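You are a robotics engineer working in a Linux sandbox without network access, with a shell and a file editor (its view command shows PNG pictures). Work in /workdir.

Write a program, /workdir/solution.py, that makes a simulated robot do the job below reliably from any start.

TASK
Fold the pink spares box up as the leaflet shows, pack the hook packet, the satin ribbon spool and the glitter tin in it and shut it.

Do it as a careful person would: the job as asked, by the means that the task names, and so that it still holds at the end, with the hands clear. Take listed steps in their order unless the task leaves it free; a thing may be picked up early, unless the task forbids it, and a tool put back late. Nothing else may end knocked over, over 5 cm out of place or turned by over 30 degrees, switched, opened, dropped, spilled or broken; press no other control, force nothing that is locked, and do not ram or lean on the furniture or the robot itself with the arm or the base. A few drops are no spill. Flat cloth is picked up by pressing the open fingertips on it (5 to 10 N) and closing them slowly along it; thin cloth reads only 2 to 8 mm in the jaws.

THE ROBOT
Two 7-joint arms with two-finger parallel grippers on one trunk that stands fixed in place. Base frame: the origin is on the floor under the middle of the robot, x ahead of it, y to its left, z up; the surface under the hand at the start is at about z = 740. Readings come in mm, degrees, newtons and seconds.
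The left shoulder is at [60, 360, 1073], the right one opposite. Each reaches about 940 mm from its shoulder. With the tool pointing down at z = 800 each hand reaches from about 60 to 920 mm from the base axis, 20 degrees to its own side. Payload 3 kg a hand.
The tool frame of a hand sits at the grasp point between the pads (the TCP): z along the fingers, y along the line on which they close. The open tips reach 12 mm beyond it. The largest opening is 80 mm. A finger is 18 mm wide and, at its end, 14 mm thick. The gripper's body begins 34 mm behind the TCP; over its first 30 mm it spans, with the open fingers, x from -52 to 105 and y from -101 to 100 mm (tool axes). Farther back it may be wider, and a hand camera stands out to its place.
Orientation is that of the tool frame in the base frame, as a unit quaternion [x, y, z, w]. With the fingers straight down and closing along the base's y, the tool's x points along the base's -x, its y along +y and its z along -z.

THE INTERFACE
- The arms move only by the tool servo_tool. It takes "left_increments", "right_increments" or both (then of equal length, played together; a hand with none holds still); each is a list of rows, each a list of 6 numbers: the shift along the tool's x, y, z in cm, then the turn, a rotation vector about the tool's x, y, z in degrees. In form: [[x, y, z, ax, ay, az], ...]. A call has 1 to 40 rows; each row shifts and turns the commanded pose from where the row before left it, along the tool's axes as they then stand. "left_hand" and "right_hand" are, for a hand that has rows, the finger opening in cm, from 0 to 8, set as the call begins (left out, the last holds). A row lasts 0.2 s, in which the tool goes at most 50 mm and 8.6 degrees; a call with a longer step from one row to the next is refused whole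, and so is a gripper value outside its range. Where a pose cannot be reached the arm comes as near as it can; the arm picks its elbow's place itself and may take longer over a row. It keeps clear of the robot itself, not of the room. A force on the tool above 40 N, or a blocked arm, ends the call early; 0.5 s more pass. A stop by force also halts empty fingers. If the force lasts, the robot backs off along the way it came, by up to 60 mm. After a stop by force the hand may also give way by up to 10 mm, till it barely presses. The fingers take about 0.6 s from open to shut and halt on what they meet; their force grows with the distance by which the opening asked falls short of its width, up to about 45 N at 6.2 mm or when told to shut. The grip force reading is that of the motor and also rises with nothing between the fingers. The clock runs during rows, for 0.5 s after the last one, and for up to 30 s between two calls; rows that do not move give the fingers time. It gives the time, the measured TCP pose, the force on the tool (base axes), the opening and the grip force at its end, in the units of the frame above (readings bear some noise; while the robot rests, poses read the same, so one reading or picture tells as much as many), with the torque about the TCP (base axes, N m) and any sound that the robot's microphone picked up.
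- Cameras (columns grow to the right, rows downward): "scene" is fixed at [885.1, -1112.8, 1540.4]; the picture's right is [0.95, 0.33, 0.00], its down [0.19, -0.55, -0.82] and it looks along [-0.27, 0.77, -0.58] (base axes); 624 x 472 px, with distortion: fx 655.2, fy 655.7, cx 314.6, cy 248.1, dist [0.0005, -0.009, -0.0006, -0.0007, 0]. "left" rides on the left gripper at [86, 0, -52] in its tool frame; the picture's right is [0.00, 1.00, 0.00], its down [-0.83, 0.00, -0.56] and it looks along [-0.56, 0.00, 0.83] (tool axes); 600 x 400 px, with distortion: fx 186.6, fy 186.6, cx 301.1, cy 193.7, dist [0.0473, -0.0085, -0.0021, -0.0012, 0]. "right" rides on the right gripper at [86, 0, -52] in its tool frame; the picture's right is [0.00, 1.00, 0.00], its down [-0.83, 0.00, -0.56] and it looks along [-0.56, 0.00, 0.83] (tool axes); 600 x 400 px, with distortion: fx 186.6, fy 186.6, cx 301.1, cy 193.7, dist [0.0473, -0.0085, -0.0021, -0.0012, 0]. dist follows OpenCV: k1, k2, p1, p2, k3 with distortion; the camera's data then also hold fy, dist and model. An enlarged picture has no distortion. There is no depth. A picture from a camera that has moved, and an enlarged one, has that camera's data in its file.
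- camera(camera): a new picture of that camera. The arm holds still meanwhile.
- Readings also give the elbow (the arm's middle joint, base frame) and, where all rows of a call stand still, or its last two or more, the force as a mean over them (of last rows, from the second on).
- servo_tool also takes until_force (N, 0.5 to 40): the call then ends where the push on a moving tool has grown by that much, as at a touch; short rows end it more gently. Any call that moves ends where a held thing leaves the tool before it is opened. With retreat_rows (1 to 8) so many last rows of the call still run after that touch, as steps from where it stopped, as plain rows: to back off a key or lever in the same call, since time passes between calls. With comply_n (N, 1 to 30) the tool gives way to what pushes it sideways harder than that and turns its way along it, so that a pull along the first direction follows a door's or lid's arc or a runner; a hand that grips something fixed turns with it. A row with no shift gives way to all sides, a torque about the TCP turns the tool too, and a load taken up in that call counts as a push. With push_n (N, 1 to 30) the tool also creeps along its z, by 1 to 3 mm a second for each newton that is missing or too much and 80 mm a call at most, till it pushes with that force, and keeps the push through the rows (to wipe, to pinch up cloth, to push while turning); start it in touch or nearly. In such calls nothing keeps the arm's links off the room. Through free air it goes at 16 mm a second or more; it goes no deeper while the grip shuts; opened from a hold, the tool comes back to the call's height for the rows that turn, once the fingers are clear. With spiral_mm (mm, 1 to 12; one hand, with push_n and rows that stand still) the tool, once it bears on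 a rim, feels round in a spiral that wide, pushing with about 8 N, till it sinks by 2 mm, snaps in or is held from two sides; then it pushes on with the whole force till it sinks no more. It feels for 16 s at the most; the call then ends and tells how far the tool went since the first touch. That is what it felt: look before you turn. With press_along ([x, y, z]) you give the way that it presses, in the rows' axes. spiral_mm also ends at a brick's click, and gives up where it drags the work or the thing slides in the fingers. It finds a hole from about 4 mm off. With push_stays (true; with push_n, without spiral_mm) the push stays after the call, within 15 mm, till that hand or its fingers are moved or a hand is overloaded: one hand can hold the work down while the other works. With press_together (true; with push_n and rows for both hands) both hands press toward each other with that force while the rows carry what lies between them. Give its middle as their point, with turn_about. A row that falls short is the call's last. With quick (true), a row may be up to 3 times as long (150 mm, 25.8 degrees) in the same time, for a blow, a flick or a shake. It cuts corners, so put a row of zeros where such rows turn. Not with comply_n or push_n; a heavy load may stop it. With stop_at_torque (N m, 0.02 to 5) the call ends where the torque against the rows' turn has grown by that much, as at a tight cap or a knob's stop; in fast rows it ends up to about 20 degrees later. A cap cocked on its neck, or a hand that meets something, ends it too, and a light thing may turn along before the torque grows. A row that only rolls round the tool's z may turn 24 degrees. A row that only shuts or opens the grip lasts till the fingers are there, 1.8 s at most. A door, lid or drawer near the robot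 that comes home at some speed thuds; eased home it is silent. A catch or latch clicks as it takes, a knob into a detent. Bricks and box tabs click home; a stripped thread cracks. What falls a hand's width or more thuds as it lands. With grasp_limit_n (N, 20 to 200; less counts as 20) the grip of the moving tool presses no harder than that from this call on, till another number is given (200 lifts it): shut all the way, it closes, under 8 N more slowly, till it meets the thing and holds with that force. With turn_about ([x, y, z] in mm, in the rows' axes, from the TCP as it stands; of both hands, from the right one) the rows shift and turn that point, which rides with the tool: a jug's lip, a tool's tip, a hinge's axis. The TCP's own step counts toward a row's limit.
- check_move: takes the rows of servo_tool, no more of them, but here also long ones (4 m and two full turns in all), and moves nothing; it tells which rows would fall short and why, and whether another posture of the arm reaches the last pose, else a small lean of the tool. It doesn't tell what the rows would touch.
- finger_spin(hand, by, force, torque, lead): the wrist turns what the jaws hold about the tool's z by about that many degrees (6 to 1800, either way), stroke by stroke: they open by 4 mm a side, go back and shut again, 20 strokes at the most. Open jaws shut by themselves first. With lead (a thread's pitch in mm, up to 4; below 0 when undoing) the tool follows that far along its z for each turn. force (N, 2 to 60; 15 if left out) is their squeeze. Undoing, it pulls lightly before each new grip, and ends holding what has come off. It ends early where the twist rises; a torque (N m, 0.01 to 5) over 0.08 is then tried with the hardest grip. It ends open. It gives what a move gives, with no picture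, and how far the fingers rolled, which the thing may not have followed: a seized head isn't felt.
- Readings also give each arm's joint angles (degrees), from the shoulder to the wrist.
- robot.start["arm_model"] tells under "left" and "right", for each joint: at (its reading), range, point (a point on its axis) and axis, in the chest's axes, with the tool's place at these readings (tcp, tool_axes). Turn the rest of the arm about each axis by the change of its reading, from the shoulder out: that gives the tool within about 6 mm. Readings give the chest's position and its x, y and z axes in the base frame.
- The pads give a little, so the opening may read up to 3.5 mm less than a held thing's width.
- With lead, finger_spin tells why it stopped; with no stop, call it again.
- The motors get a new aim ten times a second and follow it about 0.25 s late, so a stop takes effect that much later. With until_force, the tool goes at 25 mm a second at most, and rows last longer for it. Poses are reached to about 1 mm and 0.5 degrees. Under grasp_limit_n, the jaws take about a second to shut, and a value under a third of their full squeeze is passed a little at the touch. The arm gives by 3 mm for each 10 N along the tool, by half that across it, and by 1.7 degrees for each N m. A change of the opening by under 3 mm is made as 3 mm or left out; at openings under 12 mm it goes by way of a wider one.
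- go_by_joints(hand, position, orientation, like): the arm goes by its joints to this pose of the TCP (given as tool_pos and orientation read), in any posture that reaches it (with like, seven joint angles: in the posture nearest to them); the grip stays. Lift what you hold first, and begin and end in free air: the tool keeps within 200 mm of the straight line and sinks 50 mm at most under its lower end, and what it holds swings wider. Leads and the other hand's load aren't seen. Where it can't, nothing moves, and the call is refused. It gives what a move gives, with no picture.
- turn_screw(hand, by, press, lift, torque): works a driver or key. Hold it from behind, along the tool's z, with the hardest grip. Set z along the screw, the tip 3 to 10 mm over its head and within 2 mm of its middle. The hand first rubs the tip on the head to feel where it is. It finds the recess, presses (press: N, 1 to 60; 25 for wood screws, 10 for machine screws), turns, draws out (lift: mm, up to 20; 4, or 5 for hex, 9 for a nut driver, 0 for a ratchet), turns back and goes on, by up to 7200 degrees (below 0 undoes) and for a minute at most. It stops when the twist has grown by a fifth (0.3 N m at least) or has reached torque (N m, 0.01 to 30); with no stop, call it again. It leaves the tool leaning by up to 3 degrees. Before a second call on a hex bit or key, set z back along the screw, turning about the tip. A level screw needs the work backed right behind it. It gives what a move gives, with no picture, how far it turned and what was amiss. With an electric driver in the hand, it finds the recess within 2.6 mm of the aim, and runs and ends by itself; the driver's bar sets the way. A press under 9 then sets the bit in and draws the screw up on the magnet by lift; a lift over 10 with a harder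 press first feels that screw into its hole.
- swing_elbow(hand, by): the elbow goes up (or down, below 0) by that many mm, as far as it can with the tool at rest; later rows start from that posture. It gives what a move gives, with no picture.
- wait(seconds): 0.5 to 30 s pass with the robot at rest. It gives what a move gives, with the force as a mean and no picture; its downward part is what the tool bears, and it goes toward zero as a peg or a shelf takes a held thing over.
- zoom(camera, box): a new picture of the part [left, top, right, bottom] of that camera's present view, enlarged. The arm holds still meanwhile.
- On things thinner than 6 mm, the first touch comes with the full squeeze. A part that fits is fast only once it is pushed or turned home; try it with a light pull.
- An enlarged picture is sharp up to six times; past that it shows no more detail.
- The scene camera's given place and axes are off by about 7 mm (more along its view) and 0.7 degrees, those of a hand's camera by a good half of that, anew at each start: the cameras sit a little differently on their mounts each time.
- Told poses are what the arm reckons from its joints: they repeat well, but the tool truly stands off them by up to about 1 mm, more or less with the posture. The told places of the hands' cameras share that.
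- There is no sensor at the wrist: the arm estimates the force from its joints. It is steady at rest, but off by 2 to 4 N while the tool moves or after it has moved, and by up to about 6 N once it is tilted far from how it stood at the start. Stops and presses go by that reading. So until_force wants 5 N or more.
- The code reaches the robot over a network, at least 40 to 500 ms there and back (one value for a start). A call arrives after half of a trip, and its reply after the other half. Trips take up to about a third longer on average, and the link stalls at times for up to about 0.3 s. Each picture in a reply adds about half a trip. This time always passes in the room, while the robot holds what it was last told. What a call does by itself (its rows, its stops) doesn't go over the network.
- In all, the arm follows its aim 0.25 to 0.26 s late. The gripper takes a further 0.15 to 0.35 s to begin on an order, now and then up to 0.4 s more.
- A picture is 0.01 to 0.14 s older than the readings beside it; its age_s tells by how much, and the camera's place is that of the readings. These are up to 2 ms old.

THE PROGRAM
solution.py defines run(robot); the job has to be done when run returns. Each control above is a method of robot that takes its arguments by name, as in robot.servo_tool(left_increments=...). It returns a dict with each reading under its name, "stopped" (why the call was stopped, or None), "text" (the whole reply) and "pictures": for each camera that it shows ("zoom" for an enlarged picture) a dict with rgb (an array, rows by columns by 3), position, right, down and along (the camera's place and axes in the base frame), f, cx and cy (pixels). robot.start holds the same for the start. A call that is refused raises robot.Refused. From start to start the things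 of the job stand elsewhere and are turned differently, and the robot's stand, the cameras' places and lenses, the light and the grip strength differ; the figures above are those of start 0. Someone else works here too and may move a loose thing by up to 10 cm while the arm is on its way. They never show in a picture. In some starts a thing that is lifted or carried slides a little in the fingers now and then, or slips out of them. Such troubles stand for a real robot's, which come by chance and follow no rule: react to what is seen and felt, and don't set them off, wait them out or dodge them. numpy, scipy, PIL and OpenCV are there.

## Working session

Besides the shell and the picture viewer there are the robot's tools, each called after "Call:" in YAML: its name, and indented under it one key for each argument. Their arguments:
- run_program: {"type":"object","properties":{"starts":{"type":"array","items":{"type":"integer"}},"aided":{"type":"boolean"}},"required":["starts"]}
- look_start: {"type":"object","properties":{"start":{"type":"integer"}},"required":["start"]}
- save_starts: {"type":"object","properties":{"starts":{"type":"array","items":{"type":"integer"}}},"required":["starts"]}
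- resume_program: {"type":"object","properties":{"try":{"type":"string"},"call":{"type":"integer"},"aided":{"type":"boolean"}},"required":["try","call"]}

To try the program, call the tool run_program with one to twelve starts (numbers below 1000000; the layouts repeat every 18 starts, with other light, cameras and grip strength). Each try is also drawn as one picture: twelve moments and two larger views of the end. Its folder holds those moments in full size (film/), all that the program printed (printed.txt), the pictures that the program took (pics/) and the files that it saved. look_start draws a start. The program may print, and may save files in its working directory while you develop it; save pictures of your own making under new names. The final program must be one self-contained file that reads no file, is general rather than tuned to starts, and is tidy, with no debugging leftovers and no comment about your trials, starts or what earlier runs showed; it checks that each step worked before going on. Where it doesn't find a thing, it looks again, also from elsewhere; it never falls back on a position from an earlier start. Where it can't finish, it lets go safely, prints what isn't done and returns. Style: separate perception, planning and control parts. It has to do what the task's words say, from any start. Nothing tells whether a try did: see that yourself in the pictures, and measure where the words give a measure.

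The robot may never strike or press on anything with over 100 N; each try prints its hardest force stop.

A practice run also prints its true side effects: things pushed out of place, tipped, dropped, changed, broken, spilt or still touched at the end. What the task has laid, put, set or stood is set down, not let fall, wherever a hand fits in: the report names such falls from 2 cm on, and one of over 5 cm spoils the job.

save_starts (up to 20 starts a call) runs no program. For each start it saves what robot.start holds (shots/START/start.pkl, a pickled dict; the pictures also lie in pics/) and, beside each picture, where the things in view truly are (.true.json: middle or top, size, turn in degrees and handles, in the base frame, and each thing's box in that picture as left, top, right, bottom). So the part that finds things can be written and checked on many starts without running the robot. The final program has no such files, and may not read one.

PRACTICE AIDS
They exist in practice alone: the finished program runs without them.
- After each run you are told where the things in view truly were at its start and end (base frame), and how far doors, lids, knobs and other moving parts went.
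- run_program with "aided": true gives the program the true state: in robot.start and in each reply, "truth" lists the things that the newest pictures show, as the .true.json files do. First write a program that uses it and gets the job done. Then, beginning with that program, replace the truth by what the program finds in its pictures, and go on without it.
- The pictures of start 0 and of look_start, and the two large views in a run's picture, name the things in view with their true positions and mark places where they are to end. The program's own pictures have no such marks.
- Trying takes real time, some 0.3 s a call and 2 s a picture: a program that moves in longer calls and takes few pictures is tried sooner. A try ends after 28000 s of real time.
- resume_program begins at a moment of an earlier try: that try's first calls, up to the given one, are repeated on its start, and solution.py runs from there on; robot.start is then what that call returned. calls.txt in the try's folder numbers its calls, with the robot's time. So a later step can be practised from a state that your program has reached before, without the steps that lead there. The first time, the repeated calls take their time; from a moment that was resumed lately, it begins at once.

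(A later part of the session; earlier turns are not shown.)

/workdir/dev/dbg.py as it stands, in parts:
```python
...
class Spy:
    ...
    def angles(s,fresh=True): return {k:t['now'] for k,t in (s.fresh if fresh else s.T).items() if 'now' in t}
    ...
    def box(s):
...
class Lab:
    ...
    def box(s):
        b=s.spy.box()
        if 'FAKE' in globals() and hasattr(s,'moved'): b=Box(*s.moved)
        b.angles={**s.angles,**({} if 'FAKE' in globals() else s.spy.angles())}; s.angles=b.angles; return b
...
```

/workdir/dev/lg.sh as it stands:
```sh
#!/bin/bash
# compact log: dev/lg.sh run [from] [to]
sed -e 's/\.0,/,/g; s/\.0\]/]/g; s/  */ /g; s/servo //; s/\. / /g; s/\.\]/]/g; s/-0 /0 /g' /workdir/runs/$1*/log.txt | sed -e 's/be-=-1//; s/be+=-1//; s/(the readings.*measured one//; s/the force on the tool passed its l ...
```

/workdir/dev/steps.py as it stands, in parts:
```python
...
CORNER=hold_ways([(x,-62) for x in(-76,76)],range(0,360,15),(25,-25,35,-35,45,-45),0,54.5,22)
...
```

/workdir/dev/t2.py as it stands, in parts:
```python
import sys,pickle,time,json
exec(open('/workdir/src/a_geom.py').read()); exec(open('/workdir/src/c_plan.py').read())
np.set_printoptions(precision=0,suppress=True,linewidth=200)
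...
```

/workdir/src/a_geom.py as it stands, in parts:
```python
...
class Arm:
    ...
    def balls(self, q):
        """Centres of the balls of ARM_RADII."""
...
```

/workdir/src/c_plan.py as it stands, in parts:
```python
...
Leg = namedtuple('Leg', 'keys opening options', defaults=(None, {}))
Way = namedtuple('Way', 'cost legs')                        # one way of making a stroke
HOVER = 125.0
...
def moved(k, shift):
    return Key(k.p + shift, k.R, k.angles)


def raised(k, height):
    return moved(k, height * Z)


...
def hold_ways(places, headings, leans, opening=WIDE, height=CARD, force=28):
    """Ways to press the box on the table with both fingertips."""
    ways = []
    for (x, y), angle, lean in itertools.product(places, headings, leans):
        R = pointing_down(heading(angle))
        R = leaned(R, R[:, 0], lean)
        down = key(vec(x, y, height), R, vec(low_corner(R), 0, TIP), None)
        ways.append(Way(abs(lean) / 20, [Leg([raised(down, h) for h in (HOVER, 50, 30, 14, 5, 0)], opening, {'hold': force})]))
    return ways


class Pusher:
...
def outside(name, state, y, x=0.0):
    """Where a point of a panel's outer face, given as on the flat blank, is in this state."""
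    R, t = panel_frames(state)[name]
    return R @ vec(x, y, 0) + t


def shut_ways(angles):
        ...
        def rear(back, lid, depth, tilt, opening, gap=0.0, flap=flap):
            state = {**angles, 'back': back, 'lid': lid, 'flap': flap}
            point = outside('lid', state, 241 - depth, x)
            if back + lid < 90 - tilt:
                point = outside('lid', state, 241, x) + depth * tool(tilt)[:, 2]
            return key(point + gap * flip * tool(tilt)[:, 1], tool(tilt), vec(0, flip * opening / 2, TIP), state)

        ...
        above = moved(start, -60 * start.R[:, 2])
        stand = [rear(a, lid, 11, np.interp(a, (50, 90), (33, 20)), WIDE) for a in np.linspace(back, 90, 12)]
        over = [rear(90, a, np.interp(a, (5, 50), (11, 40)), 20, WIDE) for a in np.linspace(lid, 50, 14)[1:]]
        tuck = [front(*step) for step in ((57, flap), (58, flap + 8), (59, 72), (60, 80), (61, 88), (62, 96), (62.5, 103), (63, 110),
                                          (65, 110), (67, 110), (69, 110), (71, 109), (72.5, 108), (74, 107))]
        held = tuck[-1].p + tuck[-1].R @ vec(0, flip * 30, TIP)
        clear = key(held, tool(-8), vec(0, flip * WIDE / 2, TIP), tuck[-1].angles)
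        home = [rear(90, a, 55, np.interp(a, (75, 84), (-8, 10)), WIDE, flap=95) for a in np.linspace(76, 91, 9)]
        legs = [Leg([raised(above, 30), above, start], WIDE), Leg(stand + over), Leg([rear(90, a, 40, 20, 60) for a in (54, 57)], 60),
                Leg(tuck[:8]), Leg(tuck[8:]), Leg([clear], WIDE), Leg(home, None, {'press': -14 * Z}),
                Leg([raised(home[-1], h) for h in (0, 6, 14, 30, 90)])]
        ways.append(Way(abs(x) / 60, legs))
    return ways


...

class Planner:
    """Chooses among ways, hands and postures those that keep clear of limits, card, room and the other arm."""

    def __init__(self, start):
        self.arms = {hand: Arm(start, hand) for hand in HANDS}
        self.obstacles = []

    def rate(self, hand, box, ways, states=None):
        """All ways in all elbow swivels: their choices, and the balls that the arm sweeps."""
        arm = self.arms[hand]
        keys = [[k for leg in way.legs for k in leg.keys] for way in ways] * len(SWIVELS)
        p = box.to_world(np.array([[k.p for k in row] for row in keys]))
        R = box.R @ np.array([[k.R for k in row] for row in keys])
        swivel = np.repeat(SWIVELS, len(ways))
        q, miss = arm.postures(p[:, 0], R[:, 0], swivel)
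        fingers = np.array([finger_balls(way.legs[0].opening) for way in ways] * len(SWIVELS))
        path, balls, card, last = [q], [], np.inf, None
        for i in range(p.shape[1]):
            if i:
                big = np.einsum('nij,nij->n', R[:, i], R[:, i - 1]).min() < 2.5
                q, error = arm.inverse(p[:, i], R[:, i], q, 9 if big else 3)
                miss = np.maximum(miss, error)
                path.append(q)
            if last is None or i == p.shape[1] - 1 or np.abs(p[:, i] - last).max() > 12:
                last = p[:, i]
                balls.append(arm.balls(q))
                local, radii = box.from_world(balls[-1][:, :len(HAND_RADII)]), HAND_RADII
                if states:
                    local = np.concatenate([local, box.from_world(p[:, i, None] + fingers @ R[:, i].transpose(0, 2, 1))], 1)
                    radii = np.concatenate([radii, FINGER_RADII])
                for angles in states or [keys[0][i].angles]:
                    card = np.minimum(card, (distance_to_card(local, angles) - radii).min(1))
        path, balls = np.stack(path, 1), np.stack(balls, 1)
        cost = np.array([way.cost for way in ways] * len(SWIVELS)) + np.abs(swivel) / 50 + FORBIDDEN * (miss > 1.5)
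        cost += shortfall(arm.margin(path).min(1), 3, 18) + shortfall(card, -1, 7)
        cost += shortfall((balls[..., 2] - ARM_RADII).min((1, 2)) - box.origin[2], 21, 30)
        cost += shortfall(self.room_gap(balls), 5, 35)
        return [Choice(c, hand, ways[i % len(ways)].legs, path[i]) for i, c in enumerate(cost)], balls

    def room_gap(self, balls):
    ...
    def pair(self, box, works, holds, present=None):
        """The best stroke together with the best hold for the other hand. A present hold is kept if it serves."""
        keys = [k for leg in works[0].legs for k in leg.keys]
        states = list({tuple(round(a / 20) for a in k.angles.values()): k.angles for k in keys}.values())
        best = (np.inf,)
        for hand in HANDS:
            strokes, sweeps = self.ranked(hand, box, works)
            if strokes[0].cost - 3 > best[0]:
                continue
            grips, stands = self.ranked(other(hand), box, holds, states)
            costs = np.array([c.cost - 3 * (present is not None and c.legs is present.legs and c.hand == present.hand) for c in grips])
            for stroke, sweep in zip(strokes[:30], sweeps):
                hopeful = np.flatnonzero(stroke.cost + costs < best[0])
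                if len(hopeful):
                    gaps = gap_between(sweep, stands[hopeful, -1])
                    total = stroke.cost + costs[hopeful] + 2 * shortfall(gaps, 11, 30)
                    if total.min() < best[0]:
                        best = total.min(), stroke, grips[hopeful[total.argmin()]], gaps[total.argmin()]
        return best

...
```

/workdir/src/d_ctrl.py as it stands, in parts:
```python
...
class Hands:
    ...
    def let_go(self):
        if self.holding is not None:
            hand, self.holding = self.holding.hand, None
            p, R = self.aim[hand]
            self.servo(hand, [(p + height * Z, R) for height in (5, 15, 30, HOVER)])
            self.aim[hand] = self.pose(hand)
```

```bash
cd /workdir && cat src/d_ctrl.py; cat dev/steps.py; cat dev/x12.py; cat mk.sh
```

```text
# ======================================================================== control

GIVE = vec(0.15, 0.15, 0.3)     # how far the tool yields to a force along its axes, in mm/N


def row(a, b):
    """The servo row that leads from one pose to another."""
    turn = Rotation.from_matrix(a[1].T @ b[1]).as_rotvec(degrees=True)
    return np.concatenate([a[1].T @ (b[0] - a[0]) / 10, turn]).tolist()


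class Hands:
    """Moves the arms and keeps their latest readings."""

    def __init__(self, robot, planner):
        self.robot, self.planner = robot, planner
        self.reading = dict(robot.start)
        self.aim = {hand: self.pose(hand) for hand in HANDS}
        self.holding = None

    def note(self, reply):
        self.reading.update(reply)
        return reply

    def pose(self, hand):
        return (np.array(self.reading[hand + '_tool_pos'], float),
                Rotation.from_quat(self.reading[hand + '_orientation']).as_matrix())

    def joints(self, hand):
        return np.array(self.reading[hand + '_joint angles'], float)

    def force(self, hand):
        return np.array(self.reading[hand + '_ft_force'], float)

    def wait(self, seconds):
        self.note(self.robot.wait(seconds=seconds))

    def servo(self, hand, poses, opening=None, step=36, turn=8, **options):
        """Takes a hand through poses (base frame). Tells whether it got to the last one."""
        path = [self.aim[hand]]
        for pose in poses:
            path += between(path[-1], pose, step, turn)
        if opening is not None:
            options[hand + '_hand'] = opening / 10
        done, jolts = 0, 0
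        while done < len(path) - 1:
            part = [self.aim[hand]] + path[done + 1:done + 41]
            options[hand + '_increments'] = [row(a, b) for a, b in zip(part, part[1:])]
            reply = self.note(self.robot.servo_tool(**options))
            if reply['stopped'] or any('out of reach' in name for name in reply):
                self.aim[hand] = self.pose(hand)
                jolts += 1
                self.press_again(other(hand))
                if 'limit' not in (reply['stopped'] or '') or jolts > 1:
                    return False
                nearest = np.argmin([np.linalg.norm(p - self.aim[hand][0]) for p, _ in part])
                path = [self.aim[hand]] + between(self.aim[hand], part[nearest], step, turn) + path[done + nearest + 1:]
                done = 0
            else:
                done += len(part) - 1
                self.aim[hand] = part[-1]
        return True

    def go(self, hand, q):
        """Takes an arm to a posture. The servo does not steer the elbow, so that is set on the way if need be."""
        arm = self.planner.arms[hand]
        poses, reached = arm.trip(self.joints(hand), q)
        if np.abs(reached - q).max() > 14:
            for share in (0.6, 0.3, 0.0):
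                waypoint = q + (1 - share) * (self.planner.park(hand, q) - q) * vec(1, 1, 0, 1, 0, 1, 0)
                if self.go_by_joints(hand, waypoint):
                    break
            poses, reached = arm.trip(self.joints(hand), q)
        return self.servo(hand, poses, step=60, turn=16, quick=True) or self.go_by_joints(hand, q)

    def go_by_joints(self, hand, q):
        p, R, _, _ = self.planner.arms[hand].forward(q[None])
        try:
            reply = self.note(self.robot.go_by_joints(hand=hand, position=p[0].tolist(), like=q.tolist(),
                                                      orientation=Rotation.from_matrix(R[0]).as_quat().tolist()))
        except self.robot.Refused:
            return False
        self.aim[hand] = self.pose(hand) if reply['stopped'] else (p[0], R[0])
        return True

    def follow(self, hand, box, legs):
        """Plays the legs of a stroke. What a push feels of the card shifts the box for the legs after it."""
        for leg in legs:
            options = dict(leg.options)
            dwell, push, press, _ = (options.pop(name, None) for name in ('dwell', 'push', 'press', 'hold'))
            if push is not None:
                push = box.R @ push
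                options.update(push_n=float(np.linalg.norm(push)), press_along=(self.aim[hand][1].T @ unit(push)).tolist())
            if not self.servo(hand, [box.place(k) for k in leg.keys], leg.opening, **options):
                return False
            if push is not None:
                box.origin = box.origin + self.crept(hand, push)
            if press is not None:
                self.press(hand, box.R @ press, rows=22)
            if dwell:
                self.wait(dwell)
        return True

    def crept(self, hand, force):
        """How far a push has taken the hand along its force. The aim is put right by that."""
        p, R = self.aim[hand]
        give = R @ (GIVE * (R.T @ force))
        shift = unit(force) * (unit(force) @ (self.pose(hand)[0] + give - p))
        self.aim[hand] = p + shift, R
        return shift

    def press(self, hand, force, rows, shift=0.0, **options):
        p, R = self.aim[hand]
        self.aim[hand] = p + shift, R
        options[hand + '_increments'] = [row((p, R), self.aim[hand])] + [[0] * 6] * (rows - 1)
        self.note(self.robot.servo_tool(push_n=float(np.linalg.norm(force)), press_along=(R.T @ unit(force)).tolist(), **options))
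        self.crept(hand, force)

    def hold(self, box, choice):
        """Presses the box on the table and leaves the push standing."""
        self.follow(choice.hand, box, choice.legs)
        self.holding, self.foothold = choice, self.pose(choice.hand)[0]
        self.press_again(choice.hand)

    def press_again(self, hand):
        """Renews the push of a holding hand. The arm yields sideways under it, and that is taken back."""
        if self.holding is not None and self.holding.hand == hand:
            force = self.holding.legs[0].options['hold']
            self.press(hand, -force * Z, rows=4)
            drift = self.foothold - self.pose(hand)[0] + GIVE[0] * self.force(hand)
            self.press(hand, -force * Z, rows=3, shift=np.clip(drift, -6, 6) * vec(1, 1, 0), push_stays=True)

    def let_go(self):
        if self.holding is not None:
            hand, self.holding = self.holding.hand, None
            p, R = self.aim[hand]
            self.servo(hand, [(p + height * Z, R) for height in (5, 15, 30, HOVER)])
            self.aim[hand] = self.pose(hand)
L7=(0,12,-12,24,-24,36,-36); L5=(0,18,-18,34,-34); H8=range(0,360,45)
def holds(name,phase):
    s=np.sign(PANELS[name].hinge[0])
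    if name.startswith('side'): return hold_ways([(-s*x,0) for x in((35,52) if phase==1 else (10,30,50))],(60,90,120,240,270,300),L7,56)
    if name.startswith('back ear'): return RIM+hold_ways([(-s*x,y) for x,y in((0,215),(50,215),(60,195))],H8,L5,50)
    if name.startswith('wing') and phase==1: return hold_ways([(-s*x,190) for x in(30,45)]+[(-s*x,150) for x in(15,35)],range(0,360,30),L7,50)
    if name.startswith('wing'): return hold_ways([(-s*x,y) for x in(15,40) for y in(140,165,190)],H8,L5,50)
    if name=='flap' and phase==2: return hold_ways([(x,y) for x in(-30,0,30) for y in(133,143)],H8,(0,12,-12,22,-22,32,-32),50)
    if name=='flap': return hold_ways([(x,y) for x in(-45,0,45) for y in(150,175)],H8,L5,50)
BASE=hold_ways([(x,104) for x in(-52,0,52)],(90,270),(0,10,-10))
LID=hold_ways([(x,160) for x in(-25,0,25)],(0,180),(0,15,-15))
RIM=hold_ways([(x,-62) for x in(-25,0,25)],(0,180),(0,15,-15,28,-28),60,54.5)
RIM2=hold_ways([(x,-62) for x in(-72,-36,0,36,72)],H8,L5,0,54.5,20)
CORNER=hold_ways([(x,-62) for x in(-76,76)],range(0,360,15),(25,-25,35,-35,45,-45),0,54.5,22)
def lock(L,w):
    H=L.H; S=L.spy; h=w.hand; box=L.box(); p,R=H.aim[h]
    H.servo(h,[(p,R)]*4,8); down=0
    for i in range(10):
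        down+=np.clip((35-H.force(h)[2])/3.5,0,6)
        H.servo(h,[(p-down*Z,leaned(R,box.R@Y,min(i,4)))]*(2 if i<3 else 8))
        S.say('lock',i,round(down,1),box.from_world(H.pose(h)[0]),(box.R.T@H.force(h)).round(),H.reading.get('heard'))
        if 'click' in H.reading['text']: break
    H.servo(h,[(p-(down-5)*Z,R)],34); H.aim[h]=H.pose(h)
    H.servo(h,[(p+10*Z,R),(p+110*Z,R)])
def sides(L):
    A=lambda: dict(L.box().angles)
    for t in '+-': L.do('prise side'+t,prise_ways('side'+t,A(),(0,30,-30),65,11),holds('side'+t,1))
    for t in '-+': L.do('over side'+t,overfold_ways('side'+t,A(),(0,25,-25),140,26),holds('side'+t,2))
def front(L):
    A=lambda: dict(L.box().angles)
    for t in '-+': L.do('front ear'+t,ear_ways('front ear'+t,A()),LID+BASE)
    L.do('inner',prise_ways('inner',A(),(0,),138,12,4),BASE)
    L.do('lift',lift_front_ways(A()),BASE)
    lock(L,L.do('roll',roll_front_ways(A()),BASE))
def drag(L,shift):
    L.H.let_go(); box=L.box(); w=L.P.alone(box,drag_ways(box.angles,shift,0)); L.spy.say('drag',w.cost,w.hand); L.bring(box,[w]); L.run(w); L.moved=(*box.to_world(shift)[:2],box.yaw)
def backears(L):
    A=lambda: dict(L.box().angles)
    for t in '-+': L.do('back ear'+t,ear_ways('back ear'+t,A()),holds('back ear'+t,1))
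def lidparts(L):
    A=lambda: dict(L.box().angles)
    for n in ('wing+','wing-','flap'): L.do('prise '+n,prise_ways(n,A(),(0,40,-40) if n=='flap' else (0,),13),holds(n,1)); L.look(n)
    for n in ('flap','wing+','wing-'): L.do('over '+n,overfold_ways(n,A(),(0,35,-35) if n=='flap' else (0,),172,18),holds(n,2)); L.look(n)
def back(L):
    A=lambda: dict(L.box().angles)
    L.do('lift back',lift_back_ways(A()),RIM2,shots=(2,),at=(0,60,80),half=170); L.look('back')
def run(robot):
  try:
    L=Lab(robot); L.H.holding=None
    L.angles={'side+':90,'side-':90,'front ear+':90,'front ear-':90,'front':90,'top':90,'inner':90,'back ear+':85,'back ear-':85,'wing+':100,'wing-':10,'flap':47}
    if 'FAKE' in globals(): L.moved=(639,19,64)
    A=lambda: dict(L.box().angles)
    n='wing-'; L.do('over '+n,overfold_ways(n,A(),(0,),157,0),holds(n,2)); L.look(n)
    if 'FAKE' in globals(): L.angles['wing-']=91
    drag(L,vec(0,35,0)); back(L)
    if 'FAKE' in globals(): L.angles['back']=25
    w=L.setup('shut',shut_ways(A()),CORNER); box=L.box()
    for i,leg in enumerate(w.legs):
        if i==6: L.H.let_go()
        if not L.H.follow(w.hand,box,[leg]): L.spy.say('LEG FAILED',i); break
        L.spy.say('leg',i,L.spy.angles().get('back'),L.spy.angles().get('lid'),L.spy.angles().get('flap'),(box.R.T@L.H.force(w.hand)).round())
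        if i in(2,3,4): L.spy.camera(camera=other(w.hand))
    L.H.wait(10); L.spy.camera(camera=w.hand); L.H.wait(20); L.spy.camera(camera=w.hand)
  except SystemExit: pass
#!/bin/bash
cd /workdir; cat src/[a-d]_*.py dev/dbg.py dev/steps.py "$@" > solution.py; python3 -m py_compile solution.py
```

```bash
cd /workdir && cat dev/dbg.py | cut -c1-260; cat dev/fake.py; cat dev/lc.sh; cat dev/study.py; python3 dev/fake.py 1 | grep '^#' | cut -c1-250
```

```text
# ---- development helpers
np.set_printoptions(precision=1,suppress=True,linewidth=220)
NAMES={'left side':'side-','right side':'side+','left front ear':'front ear-','right front ear':'front ear+','left back ear':'back ear-','right back ear':'back ear+','front wall':'front','wall top':'top','inner wall':'inner','back wall':'back','lid':'lid','lid
class Spy:
    """wraps robot: logs calls, keeps the truth"""
    def __init__(s,robot): s.last={}; s.fresh={}; s.r=robot; s.start=robot.start; s.Refused=robot.Refused; s.T={}; s.n=0; s.take(robot.start); s.scene=robot.start.get('pictures',{}).get('scene')
    def take(s,r):
        s.last={**s.last,**r}; tr=r.get('truth')
        if tr:
            things=tr['things'] if isinstance(tr,dict) and 'things' in tr else tr
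            if isinstance(things,dict): things=[t for v in things.values() for t in (v['things'] if isinstance(v,dict) else v)]
            s.fresh={}
            for t in things:
                n=t['name'].replace('pink spares box ',''); s.T[NAMES.get(n,n)]=t; s.fresh[NAMES.get(n,n)]=t
    def angles(s,fresh=True): return {k:t['now'] for k,t in (s.fresh if fresh else s.T).items() if 'now' in t}
    def ang(s): return ' '.join(f'{k.replace("front ear","fe").replace("back ear","be")}={v:.0f}' for k,v in sorted(s.angles().items()) if abs(v)>1) if hasattr(s,'fresh') else ''
    def box(s):
        t=s.T['pink spares box']; b=Box(*t['centre'][:2],t['yaw'],s.angles(False))
        A=[];B=[]
        for n,(R,tt) in panel_frames(b.angles).items():
            if n in s.fresh and n in('side+','side-','front','back','lid','flap','top','inner') and 'pink spares box' in s.fresh and (PANELS[n].parent=='base' or PANELS[n].parent in s.fresh): A.append((R@PANELS[n].hinge+tt)[:2]); B.append(s.fresh[n]['pivot'][:
        if len(A)>=2:
            A=np.array(A+[[0,0]]);B=np.array(B+[t['centre'][:2]]); a=A-A.mean(0); c=B-B.mean(0)
            yaw=np.degrees(np.arctan2((a[:,0]*c[:,1]-a[:,1]*c[:,0]).sum(),(a*c).sum())); o=B.mean(0)-rot(Z,yaw)[:2,:2]@A.mean(0)
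            b=Box(*o,yaw,b.angles)
        return b
    def __getattr__(s,name):
        f=getattr(s.r,name)
        def call(**k):
            s.n+=1
            try: r=f(**k)
            except s.Refused as e:
                print(s.n,name,'REFUSED',e,file=open('log.txt','a')); raise
            s.take(r)
            if name=='camera' and k['camera']=='scene': s.scene=r['pictures']['scene']
            if name not in('camera','zoom','check_move'):
                h=k.get('hand') or ('left' if 'left_increments' in k else 'right')
                extra=[e for e in r['text'].split('chest axes')[-1].split('\n')[1:] if e and not e.startswith(('stops so far','truth'))]
                bx=s.T.get('pink spares box',{})
                print(s.n,f"{r['time']:.0f}s",name[:5],h[0],len(k.get(h+'_increments',[])),np.array(r[h+'_tool_pos']),'F',np.array(r[h+'_ft_force']).round(),'w',r[h+'_grip_width'],(r['stopped'] or '')[:170],*([r['left_joint angles'],r['right_joint angles']] if
            return r
        return call
    def say(s,*a): print('#',*a,file=open('log.txt','a'))
    def shot(s,P,half=150):
        if s.scene is None: s.camera(camera='scene')
        p=s.scene; d=np.asarray(P)-p['position']; z=d@p['along']; u=p['f']*(d@p['right'])/z+p['cx']; v=p['f']*(d@p['down'])/z+p['cy']; k=half*p['f']/z
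        H,W=p['rgb'].shape[:2]; u=np.clip(u,k*1.3,W-k*1.3); v=np.clip(v,k,H-k)
        return s.zoom(camera='scene',box=[int(u-k*1.3),int(v-k),int(u+k*1.3),int(v+k)])
def why(P,box,ch):
    arm=P.arms[ch.hand]; keys=[(i,k) for i,l in enumerate(ch.legs) for k in l.keys]; B=arm.balls(ch.postures)
    out=[]
    for (i,k),b,q in zip(keys,B,ch.postures):
        loc=box.from_world(b[:len(HAND_RADII)]); d=distance_to_card(loc,k.angles or box.angles)-HAND_RADII
        out.append((d.min(),i,d.argmin(),loc[d.argmin()].round(),{n:round(v) for n,v in (k.angles or {}).items() if n in('front','top','back','lid')}))
    m=min(out,key=lambda o:o[0]); miss=np.linalg.norm(arm.forward(ch.postures)[0]-box.to_world(np.array([k.p for _,k in keys])),axis=1).max()
    return f'card {m[0]:.0f} leg {m[1]} ball {m[2]} at {m[3]} {m[4]} table {(B[...,2]-ARM_RADII).min()-740:.0f} margin {arm.margin(ch.postures).min():.0f} room {P.room_gap(B[None])[0]:.0f} miss {miss:.0f}'
class Lab:
    def __init__(s,robot,n=1):
        import pickle
        s.spy=Spy(robot); st=dict(robot.start)
        if 'arm_model' not in st: st={**st,**MODEL}
        s.P=Planner(st); s.H=Hands(s.spy,s.P); s.angles={}
        t=s.spy.T.get('box leaflet') or {'centre':[590,434,873],'yaw':0}
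        s.P.obstacles=leaflet_blocks(vec(*t['centre'][:2],TABLE_Z)-96*heading(t['yaw']+90),t['yaw'])
    def box(s):
        b=s.spy.box()
        if 'FAKE' in globals() and hasattr(s,'moved'): b=Box(*s.moved)
        b.angles={**s.angles,**({} if 'FAKE' in globals() else s.spy.angles())}; s.angles=b.angles; return b
    def look(s,n):
        if 'FAKE' in globals(): s.angles[n]=s.angles[n]*0.55 if s.angles[n]>1 else 22; return
        for i in range(3):
            if n in s.spy.fresh: break
            if i==0: s.H.wait(.5)
            else: s.spy.camera(camera=HANDS[i-1])
        s.box(); s.spy.say('==',n,s.angles.get(n),n in s.spy.fresh)
    def bring(s,box,goals):
        H=s.H; now={h:(None if H.holding is not None and H.holding.hand==h else H.joints(h)) for h in HANDS}
        if H.holding is not None:
            trips=[(goals[0].hand,goals[0].postures[0],goals[0])]
            if s.P.trip_gap(goals[0].hand,H.joints(goals[0].hand),goals[0].postures[0],H.joints(H.holding.hand),box)<12: trips=[(goals[0].hand,s.P.park(goals[0].hand,goals[0].postures[0]),None)]+trips
        else: trips=s.P.route(box,now,goals)
        for h,q,g in trips:
            H.go(h,q)
            if g is not None and g is not goals[-1]: H.hold(box,g)
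    def setup(s,name,works,holds):
        box=s.box(); H=s.H; c,w,h,gap=s.P.pair(box,works,holds,H.holding)
        s.spy.say(name,f'cost {c:.1f} gap {gap:.0f}',w.hand,f'{w.cost:.1f} {h.cost:.1f}','hold',h.legs[0].keys[-1].p,h.legs[0].keys[-1].R[:,0],why(s.P,box,w) if w.cost>5 else '')
        if H.holding is not None and h.legs is H.holding.legs and h.hand==H.holding.hand: s.bring(box,[w])
        else: H.let_go(); s.bring(box,[h,w])
        return w
    def do(s,name,works,holds,shots=(),at=(0,0,30),half=130):
        w=s.setup(name,works,holds); s.run(w,shots,at,half); return w
    def run(s,w,shots=(),at=(0,0,30),half=130):
        box=s.box()
        for i,leg in enumerate(w.legs):
            if not s.H.follow(w.hand,box,[leg]): s.spy.say('LEG FAILED',i,s.spy.last['text'][-300:] if 'FAKE' not in globals() else ''); s.spy.shot(box.to_world(np.array(at,float)),half); raise SystemExit
            if 'FAKE' in globals():
                for n,v in (leg.keys[-1].angles or {}).items(): s.angles[n]=v
                if 'press' in leg.options: top={n:v for n,v in s.angles.items() if v>130}
                if i==len(w.legs)-1 and any('press' in l.options for l in w.legs): s.angles.update(top)
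            if i in shots or i-len(w.legs) in shots: s.spy.shot(box.to_world(np.array(at,float)),half)
MODEL={'arm_model': {'left': {'at': [17.82, 6.24, 4.09, 116.64, -0.53, 57.13, 22.16], 'range': [[-164.0, 164.0], [-99.0, 99.0], [-164.0, 164.0], [6.0, 174.0], [-164.0, 164.0], [-33.0, 179.0], [-209.0, 119.0]], 'point': [[60.0, 360.0, 0.0], [60.0, 360.0, 0.0], 
"""kinematic stand-in for smoke tests: python3 dev/fake.py N"""
import sys,pickle,json,os,numpy as np
os.chdir('/tmp'); open('log.txt','w')
G={}; exec(compile(open(sys.argv[2] if len(sys.argv)>2 else '/workdir/solution.py').read(),'solution.py','exec'),G)
Rot=G['Rotation']
class Fake:
    class Refused(Exception): pass
    def __init__(s,n):
        s.start=pickle.load(open(f'/workdir/shots/{n}/start.pkl','rb')); s.start['truth']=json.load(open(f'/workdir/shots/{n}/pics/000_scene.true.json'))['things']
        s.A={h:G['Arm'](s.start,h) for h in('left','right')}; s.q={h:s.A[h].zero.copy() for h in s.A}; s.t=0; s.cmd={h:s.fk(h) for h in s.A}; s.w={h:80. for h in s.A}
    def fk(s,h): p,R,_,_=s.A[h].forward(s.q[h][None]); return p[0],R[0]
    def rep(s,**k):
        r={k:v for k,v in s.start.items() if k not in('pictures','arm_model')}; r.update(time=s.t,text='chest axes',**k)
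        for h in s.A: p,R=s.fk(h); r.update({h+'_tool_pos':p.tolist(),h+'_orientation':Rot.from_matrix(R).as_quat().tolist(),h+'_joint angles':s.q[h].tolist(),h+'_grip_width':s.w[h]})
        return r
    def servo_tool(s,**k):
        for h in s.A:
            rows=k.get(h+'_increments')
            if not rows: continue
            assert len(rows)<=40
            if h+'_hand' in k: s.w[h]=k[h+'_hand']*10
            for r in np.array(rows):
                assert np.linalg.norm(r[:3])<=5*(3 if k.get('quick') else 1) and np.linalg.norm(r[3:])<=8.6*(3 if k.get('quick') else 1),r
                p,R=s.cmd[h]; s.cmd[h]=(p+R@r[:3]*10,R@Rot.from_rotvec(r[3:],degrees=True).as_matrix())
                q,e=s.A[h].inverse(s.cmd[h][0][None],s.cmd[h][1][None],s.q[h][None],5); s.q[h]=q[0]; s.t+=.2
                if e[0]>2: print('out of reach',h,e,q); return s.rep(**{h+' hand out of reach':1})
        s.t+=.7; return s.rep()
    def go_by_joints(s,hand,position,orientation,like):
        s.t+=2+np.abs(np.array(like)-s.q[hand]).max()/50; s.q[hand]=np.array(like); s.cmd[hand]=s.fk(hand); return s.rep()
    def wait(s,seconds): s.t+=seconds; return s.rep()
    def camera(s,camera): return s.rep(pictures=s.start['pictures'])
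    def zoom(s,camera,box): return s.rep(pictures={'zoom':s.start['pictures'][camera]})
G["FAKE"]=1; f=Fake(int(sys.argv[1])); G['run'](f); print('ok',round(f.t),'s'); print(''.join(l for l in open('log.txt') if l[0]=='#'))
#!/bin/bash
# very compact log: dev/lc.sh run 'regex of angle names to drop' from to
W=260 /workdir/dev/lg.sh $1 ${3:-1} ${4:-9999} | sed -E "s/ ($2)=-?[0-9]+//g; s/\[-?[0-9.]+, -?[0-9.]+, -?[0-9.]+, -?[0-9.]+, [^]]*\]//g; s/, 74[0-9]\]/]/; s/  */ /g" | grep -v ' go_by ' | awk '{ if ($1=="#" || $6+0<0 || 1) print }' | grep -Ev '\[ ?[-0-9.]+ [-0-9.]+ (8[6-9][0-9]|9[0-9][0-9]|1[0-9][0-9][0-9])[.0-9]* ?\] F' | cut -c1-${W:-170}
import sys,pickle,json,time,numpy as np
G=globals(); exec(''.join(open(f'/workdir/src/{f}').read() for f in('a_geom.py','c_plan.py','d_ctrl.py'))+open('/workdir/dev/dbg.py').read()+open('/workdir/dev/steps.py').read(),G)
BOX={0:(589,-237,27),1:(542,85,68),2:(530,-121,-152),3:(546,-200,51),4:(534,-218,30),5:(528,190,77),6:(585,-196,70),7:(673,-58,69),8:(607,-263,60),9:(591,-152,17),10:(592,-163,76),11:(656,-163,38),12:(577,-263,79),13:(622,-192,51),14:(461,-176,-146),15:(591,-201,70),16:(641,-159,38),17:(614,-117,25)}
LEAF={0:(763,119,-43),1:(590,434,0),2:(795,101,-45),3:(759,66,-45),4:(775,110,-45),5:(590,534,0),6:(850,80,-45),7:(865,190,-45),8:(815,10,-45),9:(860,170,-45),10:(865,31,-45),11:(865,172,-45),12:(805,17,-45),13:(865,102,-45),14:(816,8,-45),15:(850,60,-45),16:(880,170,-45),17:(865,172,-45)}
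def planner(n):
    P=Planner(pickle.load(open(f'/workdir/shots/{n}/start.pkl','rb'))); x,y,a=LEAF[n]
    P.obstacles=leaflet_blocks(vec(x,y,TABLE_Z)-96*heading(a+90),a); return P
TRAY={'side+':90,'side-':90,'front ear+':90,'front ear-':90,'front':90,'top':90,'inner':90}
# over wing- cost 1.2 gap 32 right 0.5 0.7 hold [ 40.  190.   15.2] [ 1. -0.  0.] 
# drag 0.0 left
# lift back cost 1.7 gap 55 right 0.0 1.7 hold [ 71.4 -62.   69.6] [ 0.8 -0.  -0.6] 
# shut cost 455.4 gap -10 right 106.8 106.2 hold [ 78.3 -62.   69.5] [-0.7  0.   0.7] card -8 leg 1 ball 6 at [ -0. 244. 127.] {'front': 90, 'top': 90, 'back': 25, 'lid': 0} table 66 margin 52 room 173 miss 0
# leg 0 -0.0 -0.0 None [0. 0. 0.]
# leg 1 -0.0 -0.0 None [0. 0. 0.]
# leg 2 -0.0 -0.0 None [0. 0. 0.]
# leg 3 -0.0 -0.0 None [0. 0. 0.]
# leg 4 -0.0 -0.0 None [0. 0. 0.]
# leg 5 -0.0 -0.0 None [0. 0. 0.]
# leg 6 -0.0 -0.0 None [0. 0. 0.]
# leg 7 -0.0 -0.0 None [0. 0. 0.]
```

```bash
cd /workdir && python3 - <<'E'
import re
s=open('src/c_plan.py').read()
s=s.replace("""        ways.append(Way(abs(lean) / 20, [Leg([raised(down, h) for h in (HOVER, 50, 30, 14, 5, 0)], opening, {'hold': force})]))""",
"""        keys = [moved(down, -gap * R[:, 2]) for gap in (HOVER, 50, 30, 14, 5, 0)]
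        ways.append(Way(abs(lean) / 20, [Leg(keys, opening, {'hold': force})]))""")
s=s.replace("""            point = outside('lid', state, 241 - depth, x)
""","""            depth = min(depth, 38 - 42 * np.cos(np.radians(back + lid + flap + tilt - 90)))
            point = outside('lid', state, 241 - depth, x)
""")
s=s.replace("""Leg(stand + over), Leg([rear(90, a, 40, 20, 60) for a in (54, 57)], 60),""","""Leg(stand + over),
                Leg([rear(90, a, 40, 20, 60) for a in (54, 57)], 60, {'release': True}),""")
s=s.replace("""        path, balls, card, last = [q], [], np.inf, None
""","""        path, balls, card, last, held = [q], [], np.inf, None, 0
""")
s=s.replace("""                balls.append(arm.balls(q))
""","""                balls.append(arm.balls(q))
                held += i < len(held_keys(ways[0]))
""")
s=s.replace("""for i, c in enumerate(cost)], balls
""","""for i, c in enumerate(cost)], balls[:, :held]
""")
s=s.replace("""        keys = [k for leg in works[0].legs for k in leg.keys]
        states = list({tuple(round(a / 20) for a in k.angles.values()): k.angles for k in keys}.values())
""","""        states = list({tuple(round(a / 20) for a in k.angles.values()): k.angles for k in held_keys(works[0])}.values())
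""")
s=s.replace("""class Planner:""","""def held_keys(way):
    \"\"\"The keys of a stroke during which the other hand holds the box.\"\"\"
    return [k for leg in itertools.takewhile(lambda leg: 'release' not in leg.options, way.legs) for k in leg.keys]


class Planner:""")
open('src/c_plan.py','w').write(s)
s=open('src/d_ctrl.py').read()
s=s.replace("""            dwell, push, press, _ = (options.pop(name, None) for name in ('dwell', 'push', 'press', 'hold'))
""","""            dwell, push, press, release, _ = (options.pop(name, None) for name in ('dwell', 'push', 'press', 'release', 'hold'))
            if release:
                self.let_go()
""")
s=s.replace("""[(p + height * Z, R) for height in (5, 15, 30, HOVER)]""","""[(p - gap * R[:, 2], R) for gap in (5, 15, 30, HOVER)]""")
open('src/d_ctrl.py','w').write(s)
s=open('dev/x12.py').read()
s=s.replace("        if i==6: L.H.let_go()\n","").replace("CORNER","RIM2+CORNER")
open('dev/x12.py','w').write(s)
E
./mk.sh dev/x12.py && python3 dev/fake.py 1 | grep '^#' | grep -v '^# leg' | cut -c1-250
```

```text
# over wing- cost 1.2 gap 32 right 0.5 0.7 hold [ 40.  190.   15.2] [ 1. -0.  0.] 
# drag 0.0 left
# lift back cost 1.7 gap 55 right 0.0 1.7 hold [ 71.4 -62.   69.6] [ 0.8 -0.  -0.6] 
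# shut cost 3.1 gap 38 right 0.8 2.3 hold [ 78.3 -62.   69.5] [-0.7  0.   0.7] 
```

Call:
resume_program:
  try: "048_start1"
  call: 227
  aided: true

```text
start 1: the program ran to its end; ended at 681 s after 51 calls; force stops 2, the hardest at 51 N; side effects: spares box roll is still touched; spares box lid is still touched; picture: runs/052_start1/film.png
truly, at the start (base frame, mm): pink spares box middle [542.0, 85.0, 741.0], turned 68.0 degrees; hook packet middle [822.0, 257.0, 749.0], turned 169.0 degrees; pink spares box inside top [540.0, 85.0, 743.0], turned 68.0 degrees; satin ribbon spool middle [524.0, 282.0, 749.0], turned 26.0 degrees; glitter tin middle [732.0, 210.0, 749.0], turned 6.0 degrees; box leaflet middle [590.0, 434.0, 873.0], turned 0.0 degrees; pink spares box left side middle [500.0, -20.0, 741.0], turned to -0.0 degrees (shut 90.0, open 0.0); pink spares box left front ear middle [586.0, -54.0, 741.0], turned to -0.0 degrees (shut 90.0, open 0.0); pink spares box left back ear middle [415.0, 15.0, 741.0], turned to 0.0 degrees (shut 90.0, open 0.0); pink spares box front wall middle [627.0, 50.0, 741.0], turned to -0.0 degrees (shut 90.0, open 0.0); pink spares box wall top middle [654.0, 39.0, 741.0], turned to -0.0 degrees (shut 90.0, open 0.0); pink spares box inner wall middle [680.0, 29.0, 741.0], turned to -0.0 degrees (shut 90.0, open 0.0); pink spares box back wall middle [456.0, 119.0, 741.0], turned to -0.0 degrees (shut 90.0, open 0.0); pink spares box left lid wing middle [335.0, 59.0, 741.0], turned to 0.0 degrees (shut 90.0, open 0.0); pink spares box lid middle [375.0, 151.0, 741.0], turned to -0.0 degrees (shut 90.0, open 0.0); pink spares box right side middle [583.0, 189.0, 741.0], turned to -0.0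 degrees (shut 90.0, open 0.0)
truly, at the end (base frame, mm): pink spares box middle [615.0, 37.0, 741.0], turned 68.0 degrees; hook packet middle [822.0, 257.0, 749.0], turned 169.0 degrees; pink spares box inside top [614.0, 38.0, 743.0], turned 68.0 degrees; satin ribbon spool middle [524.0, 282.0, 749.0], turned 26.0 degrees; pink spares box lid flap middle [608.0, 40.0, 894.0], turned to 47.1 degrees (shut 90.0, open 0.0); pink spares box wall top middle [674.0, 14.0, 793.0], turned to 86.8 degrees (shut 90.0, open 0.0); pink spares box right side middle [648.0, 117.0, 767.0], turned to 90.1 degrees (shut 90.0, open 0.0); pink spares box inner wall middle [671.0, 15.0, 768.0], turned to 93.7 degrees (shut 90.0, open 0.0); pink spares box front wall middle [677.0, 12.0, 767.0], turned to 90.5 degrees (shut 90.0, open 0.0); pink spares box left lid wing middle [544.0, -23.0, 830.0], turned to 87.3 degrees (shut 90.0, open 0.0); pink spares box right lid wing middle [605.0, 126.0, 831.0], turned to 100.9 degrees (shut 90.0, open 0.0); pink spares box lid middle [559.0, 60.0, 838.0], turned to 62.5 degrees (shut 90.0, open 0.0); pink spares box right back ear middle [580.0, 114.0, 767.0], turned to 93.2 degrees (shut 90.0, open 0.0); pink spares box left side middle [583.0, -43.0, 767.0], turned to 89.1 degrees (shut 90.0, open 0.0); pink spares box left back ear middle [539.0, 5.0, 767.0], turned to 100.0 degrees (shut 90.0, open 0.0); pink spares box back wall middle [541.0, 67.0, 763.0], turned to 58.9 degrees (shut 90.0, open 0.0)
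truly, parts that move: pink spares box left side turns from 90 (shut) to 0 (open) degrees: -0 at the start, -0 to 89.1 on the way, 89.1 at the end; pink spares box left front ear turns from 90 (shut) to 0 (open) degrees: -0 at the start, -0 to -0 on the way, -0 at the end; pink spares box left back ear turns from 90 (shut) to 0 (open) degrees: 0 at the start, 0 to 100 on the way, 100 at the end; pink spares box front wall turns from 90 (shut) to 0 (open) degrees: -0 at the start, -0 to 90.5 on the way, 90.5 at the end; pink spares box wall top turns from 90 (shut) to 0 (open) degrees: -0 at the start, -0 to 86.8 on the way, 86.8 at the end; pink spares box inner wall turns from 90 (shut) to 0 (open) degrees: -0 at the start, -0 to 95.2 on the way, 93.7 at the end; pink spares box back wall turns from 90 (shut) to 0 (open) degrees: -0 at the start, -0.7 to 58.9 on the way, 58.9 at the end; pink spares box left lid wing turns from 90 (shut) to 0 (open) degrees: 0 at the start, 0 to 153.4 on the way, 87.3 at the end
```

```bash
cd /workdir && dev/lc.sh 052_start1 'fe.|side.|top|inner|front|be.' | tail -42; ls runs/052_start1/pics | tail
```

```text
# over wing- cost 1.2 gap 32 right 0.5 0.7 hold [ 40 190 15.2] [ 1 0 0] 
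4 549s l 8 [477.8 141.3 755.2] F [0 0 2] w 50.2 | [639, 19] 64.0 flap=47 wing+=100 wing-=10
5 551s l 4 [477.9 141.2 754.8] F [-8 4 28] w 50.4 | [639, 19] 64.0 flap=47 wing+=100 wing-=10
6 552s l 3 [477.9 141.2 754.8] F [-6 2 27] w 50.4 | [639, 19] 64.0 flap=47 wing+=100 wing-=10
8 558s r 6 [393.8 -19.6 752.9] F [ 0 -1 1] w 0.0 | [639, 19] 64.0 flap=47 wing+=100 wing-=10
9 563s r 22 [426.9 50 766.4] F [-1 2 4] w 0.0 | [639, 19] 64.0 flap=47 wing+=100 wing-=153
10 568s wait r 0 [427 49.9 766.4] F [-1 2 4] w 0.0 | [639, 19] 64.0 flap=47 wing+=100 wing-=153
# == wing- 89.7 True
# drag 0.0 left
14 579s l 5 [694.8 -8.1 779.6] F [1 0 2] w 36.4 | [638, 19] 64.0 flap=47 wing-=90
15 581s l 1 [694.8 -7.9 779.5] F [1 0 2] w 9.4 | [637, 20] 64.0 flap=47 wing-=90
16 582s l 4 [663 7.3 779.4] F [ 1 -1 0] w 9.6 | [606, 35] 64.0 flap=47 wing-=90
17 584s l 1 [663.2 7.3 779.4] F [ 1 -1 0] w 36.4 | [606, 35] 64.0 flap=47 wing-=90
# lift back cost 1.7 gap 57 right 0.0 1.7 hold [ 71.4 -62 69.6] [-0.8 0 0.6] 
20 591s l 8 [692.7 72.2 809.9] F [1 3 0] w 0.0 | [606, 35] 64.0 flap=47 wing-=90
21 592s l 4 [694.7 71.5 809.1] F [-2 2 19] w 0.0 | [606, 35] 64.0 2 flap=47 wing-=90
22 594s l 3 [692.9 72.3 809 ] F [ 0 2 20] w 0.0 | [606, 35] 64.0 flap=47 wing-=90
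25 600s r 4 [404.1 40.8 770.5] F [-1 1 1] w 34.1 | [606, 35] 64.0 flap=47 wing+=100 wing-=90
26 601s r 1 [404 41 770.4] F [-2 1 -1] w 2.6 | [606, 35] 64.0 flap=47 wing+=100 wing-=90
27 605s r 15 [478.9 4 858.7] F [-5 -1 2] w 2.9 | [607, 35] 65.0 1 back=54 flap=47 lid=6 wing-=90
28 609s wait r 0 [479.8 3.4 859 ] F [-4 -2 1] w 2.9 | [607, 35] 65.0 1 back=54 flap=47 lid=6 wing-=89
31 612s r 7 [434.7 26.2 829.1] F [0 -1 1] w 2.6 | [607, 35] 64.0 back=30 flap=47 lid=3 wing+=100 wing-=89
32 614s r 1 [434.4 26.3 829.4] F [-1 -1 1] w 29.6 | [607, 35] 64.0 back=23 flap=47 wing+=100 wing-=90
# == back 22.6 True
# shut cost 3.1 gap 38 right 0.8 2.3 hold [ 78.3 -62 69.5] [-0.7 0 0.7] 
36 624s l 8 [697.1 79 809.3] F [3 5 1] w 0.0 | [607, 39] 66.0 back=22 flap=47 wing-=90
37 625s l 4 [699.7 78.4 808.3] F [-2 4 20] w 0.0 | [607, 39] 66.0 2 back=23 flap=47 wing-=90
38 626s l 3 [697.3 79.3 808.5] F [ 3 2 22] w 0.0 | [607, 39] 66.0 back=23 flap=47 wing-=90
41 636s r 4 [389.7 92 831.2] F [1 0 1] w 80.1 | [607, 39] 66.0 back=23 flap=47 wing+=100 wing-=90
# leg 0 22.6 0.6 47.1 [ 1 -1 1]
43 643s l 4 [701.8 81.7 808.5] F [-4 4 22] w 0.0 | [614, 37] 68.0 flap=47 lid=62 wing+=100 wing-=89
44 644s l 3 [700.4 82 808.5] F [ 6 5 20] w 0.0 | [614, 37] 68.0 flap=47 lid=62 wing+=100 wing-=89
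46 648s l 4 [702.4 82.2 808.7] F [-6 6 23] w 0.0 | [617, 38] 68.0 flap=47 lid=63 wing+=101 wing-=89
47 649s l 3 [701.4 82.7 808.6] F [ 7 8 20] w 0.0 | [617, 38] 68.0 flap=47 lid=63 wing+=101 wing-=89
# LEG FAILED 1
314_scene.json
314_scene.png
315_zoom.json
315_zoom.png
335_right.json
335_right.png
338_right.json
338_right.png
```

```bash
cd /workdir && tail -14 runs/052_start1/log.txt | cut -c1-420; ls runs/052_start1/pics | head -40 | tr '\n' ' '; ls runs/052_start1/film
```

```text
38 626s servo l 3 [697.3  79.3 808.5] F [ 3.  2. 22.] w 0.0  | [607.0, 39.0, 742.0] 66.0  back=23 be+=84 be-=84 flap=47 front=90 inner=94 side+=89 side-=89 top=85 wing-=90
39 631s go_by r 0 [ 507.7  -70.6 1008.4] F [-1.  1. -0.] w 29.6  | [607.0, 39.0, 742.0] 66.0  back=23 be+=84 be-=84 front=90 inner=94 side+=89 side-=89 top=85 wing+=100
40 634s servo r 8 [361.6 108.4 912.3] F [-1.  2. -0.] w 29.6  | [607.0, 39.0, 742.0] 66.0  back=23 be+=84 flap=47 front=90 inner=94 side+=89 side-=89 top=85 wing+=100 wing-=90
41 636s servo r 4 [389.7  92.  831.2] F [1. 0. 1.] w 80.1  | [607.0, 39.0, 742.0] 66.0  back=23 be+=84 be-=84 flap=47 front=90 inner=94 side+=89 top=85 wing+=100 wing-=90
# leg 0 22.6 0.6 47.1 [ 1. -1.  1.]
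42 642s servo r 25 [602.4  -1.2 915. ] F [-1. -1.  4.] w 79.8 stopped in row 22 (right hand): the force on the tool passed its limit at 51 N (the readings are from after the stop); the commanded pose is now the measured one [4.2, 54.2, 13.1, 80.3, 38.1, 62.6, 54.3] [21.3, 26.0, 15.4, 110.1, -34.5, 40.1, -7.0] | [614.0, 37.0, 741.0] 68.0  be+=90 be-=92 flap=47 front=90 inner=94 lid=62 side+=89 side-=89 top=85 wing+=10
43 643s servo l 4 [701.8  81.7 808.5] F [-4.  4. 22.] w 0.0  | [614.0, 37.0, 742.0] 68.0  be+=90 be-=91 flap=47 front=89 inner=94 lid=62 side+=89 side-=89 top=85 wing+=100 wing-=89
44 644s servo l 3 [700.4  82.  808.5] F [ 6.  5. 20.] w 0.0  | [614.0, 37.0, 741.0] 68.0  be+=90 be-=92 flap=47 front=90 inner=94 lid=62 side+=89 side-=89 top=85 wing+=100 wing-=89
45 646s servo r 8 [604.4  -1.6 914.3] F [-1.  1.  6.] w 79.8 stopped in row 6 (right hand): the force on the tool passed its limit at 49 N (the readings are from after the stop); the commanded pose is now the measured one [4.1, 53.8, 13.2, 80.9, 38.4, 61.6, 53.7] [21.1, 26.2, 15.4, 109.9, -34.2, 39.9, -6.8] | [616.0, 38.0, 741.0] 68.0  be+=89 be-=95 flap=47 front=90 inner=94 lid=63 side+=90 side-=89 top=85 wing+=101 
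46 648s servo l 4 [702.4  82.2 808.7] F [-6.  6. 23.] w 0.0  | [617.0, 38.0, 741.0] 68.0  be+=90 be-=96 flap=47 front=89 inner=94 lid=63 side+=90 side-=89 top=85 wing+=101 wing-=89
47 649s servo l 3 [701.4  82.7 808.6] F [ 7.  8. 20.] w 0.0  | [617.0, 38.0, 741.0] 68.0  be+=90 be-=96 flap=47 front=90 inner=94 lid=63 side+=90 side-=89 top=86 wing+=101 wing-=89
# LEG FAILED 1
48 660s wait r 0 [604.5  -1.9 914.6] F [-2. -0.  4.] w 79.8  | [616.0, 38.0, 741.0] 68.0  be+=92 be-=98 flap=47 front=90 inner=94 lid=63 side+=90 side-=89 top=86 wing+=101 wing-=88
50 681s wait r 0 [604.4  -2.1 914.5] F [-2. -0.  4.] w 79.8  | [616.0, 37.0, 741.0] 68.0  be+=93 be-=100 flap=47 front=90 inner=94 lid=62 side+=90 side-=89 top=87 wing+=101 wing-=87
314_scene.json 314_scene.png 315_zoom.json 315_zoom.png 335_right.json 335_right.png 338_right.json 338_right.png 00_535s.png
01_568s.png
02_568s.png
03_600s.png
04_600s.png
05_610s.png
06_610s.png
07_643s.png
08_643s.png
09_681s.png
10_681s.png
11_681s.png
```

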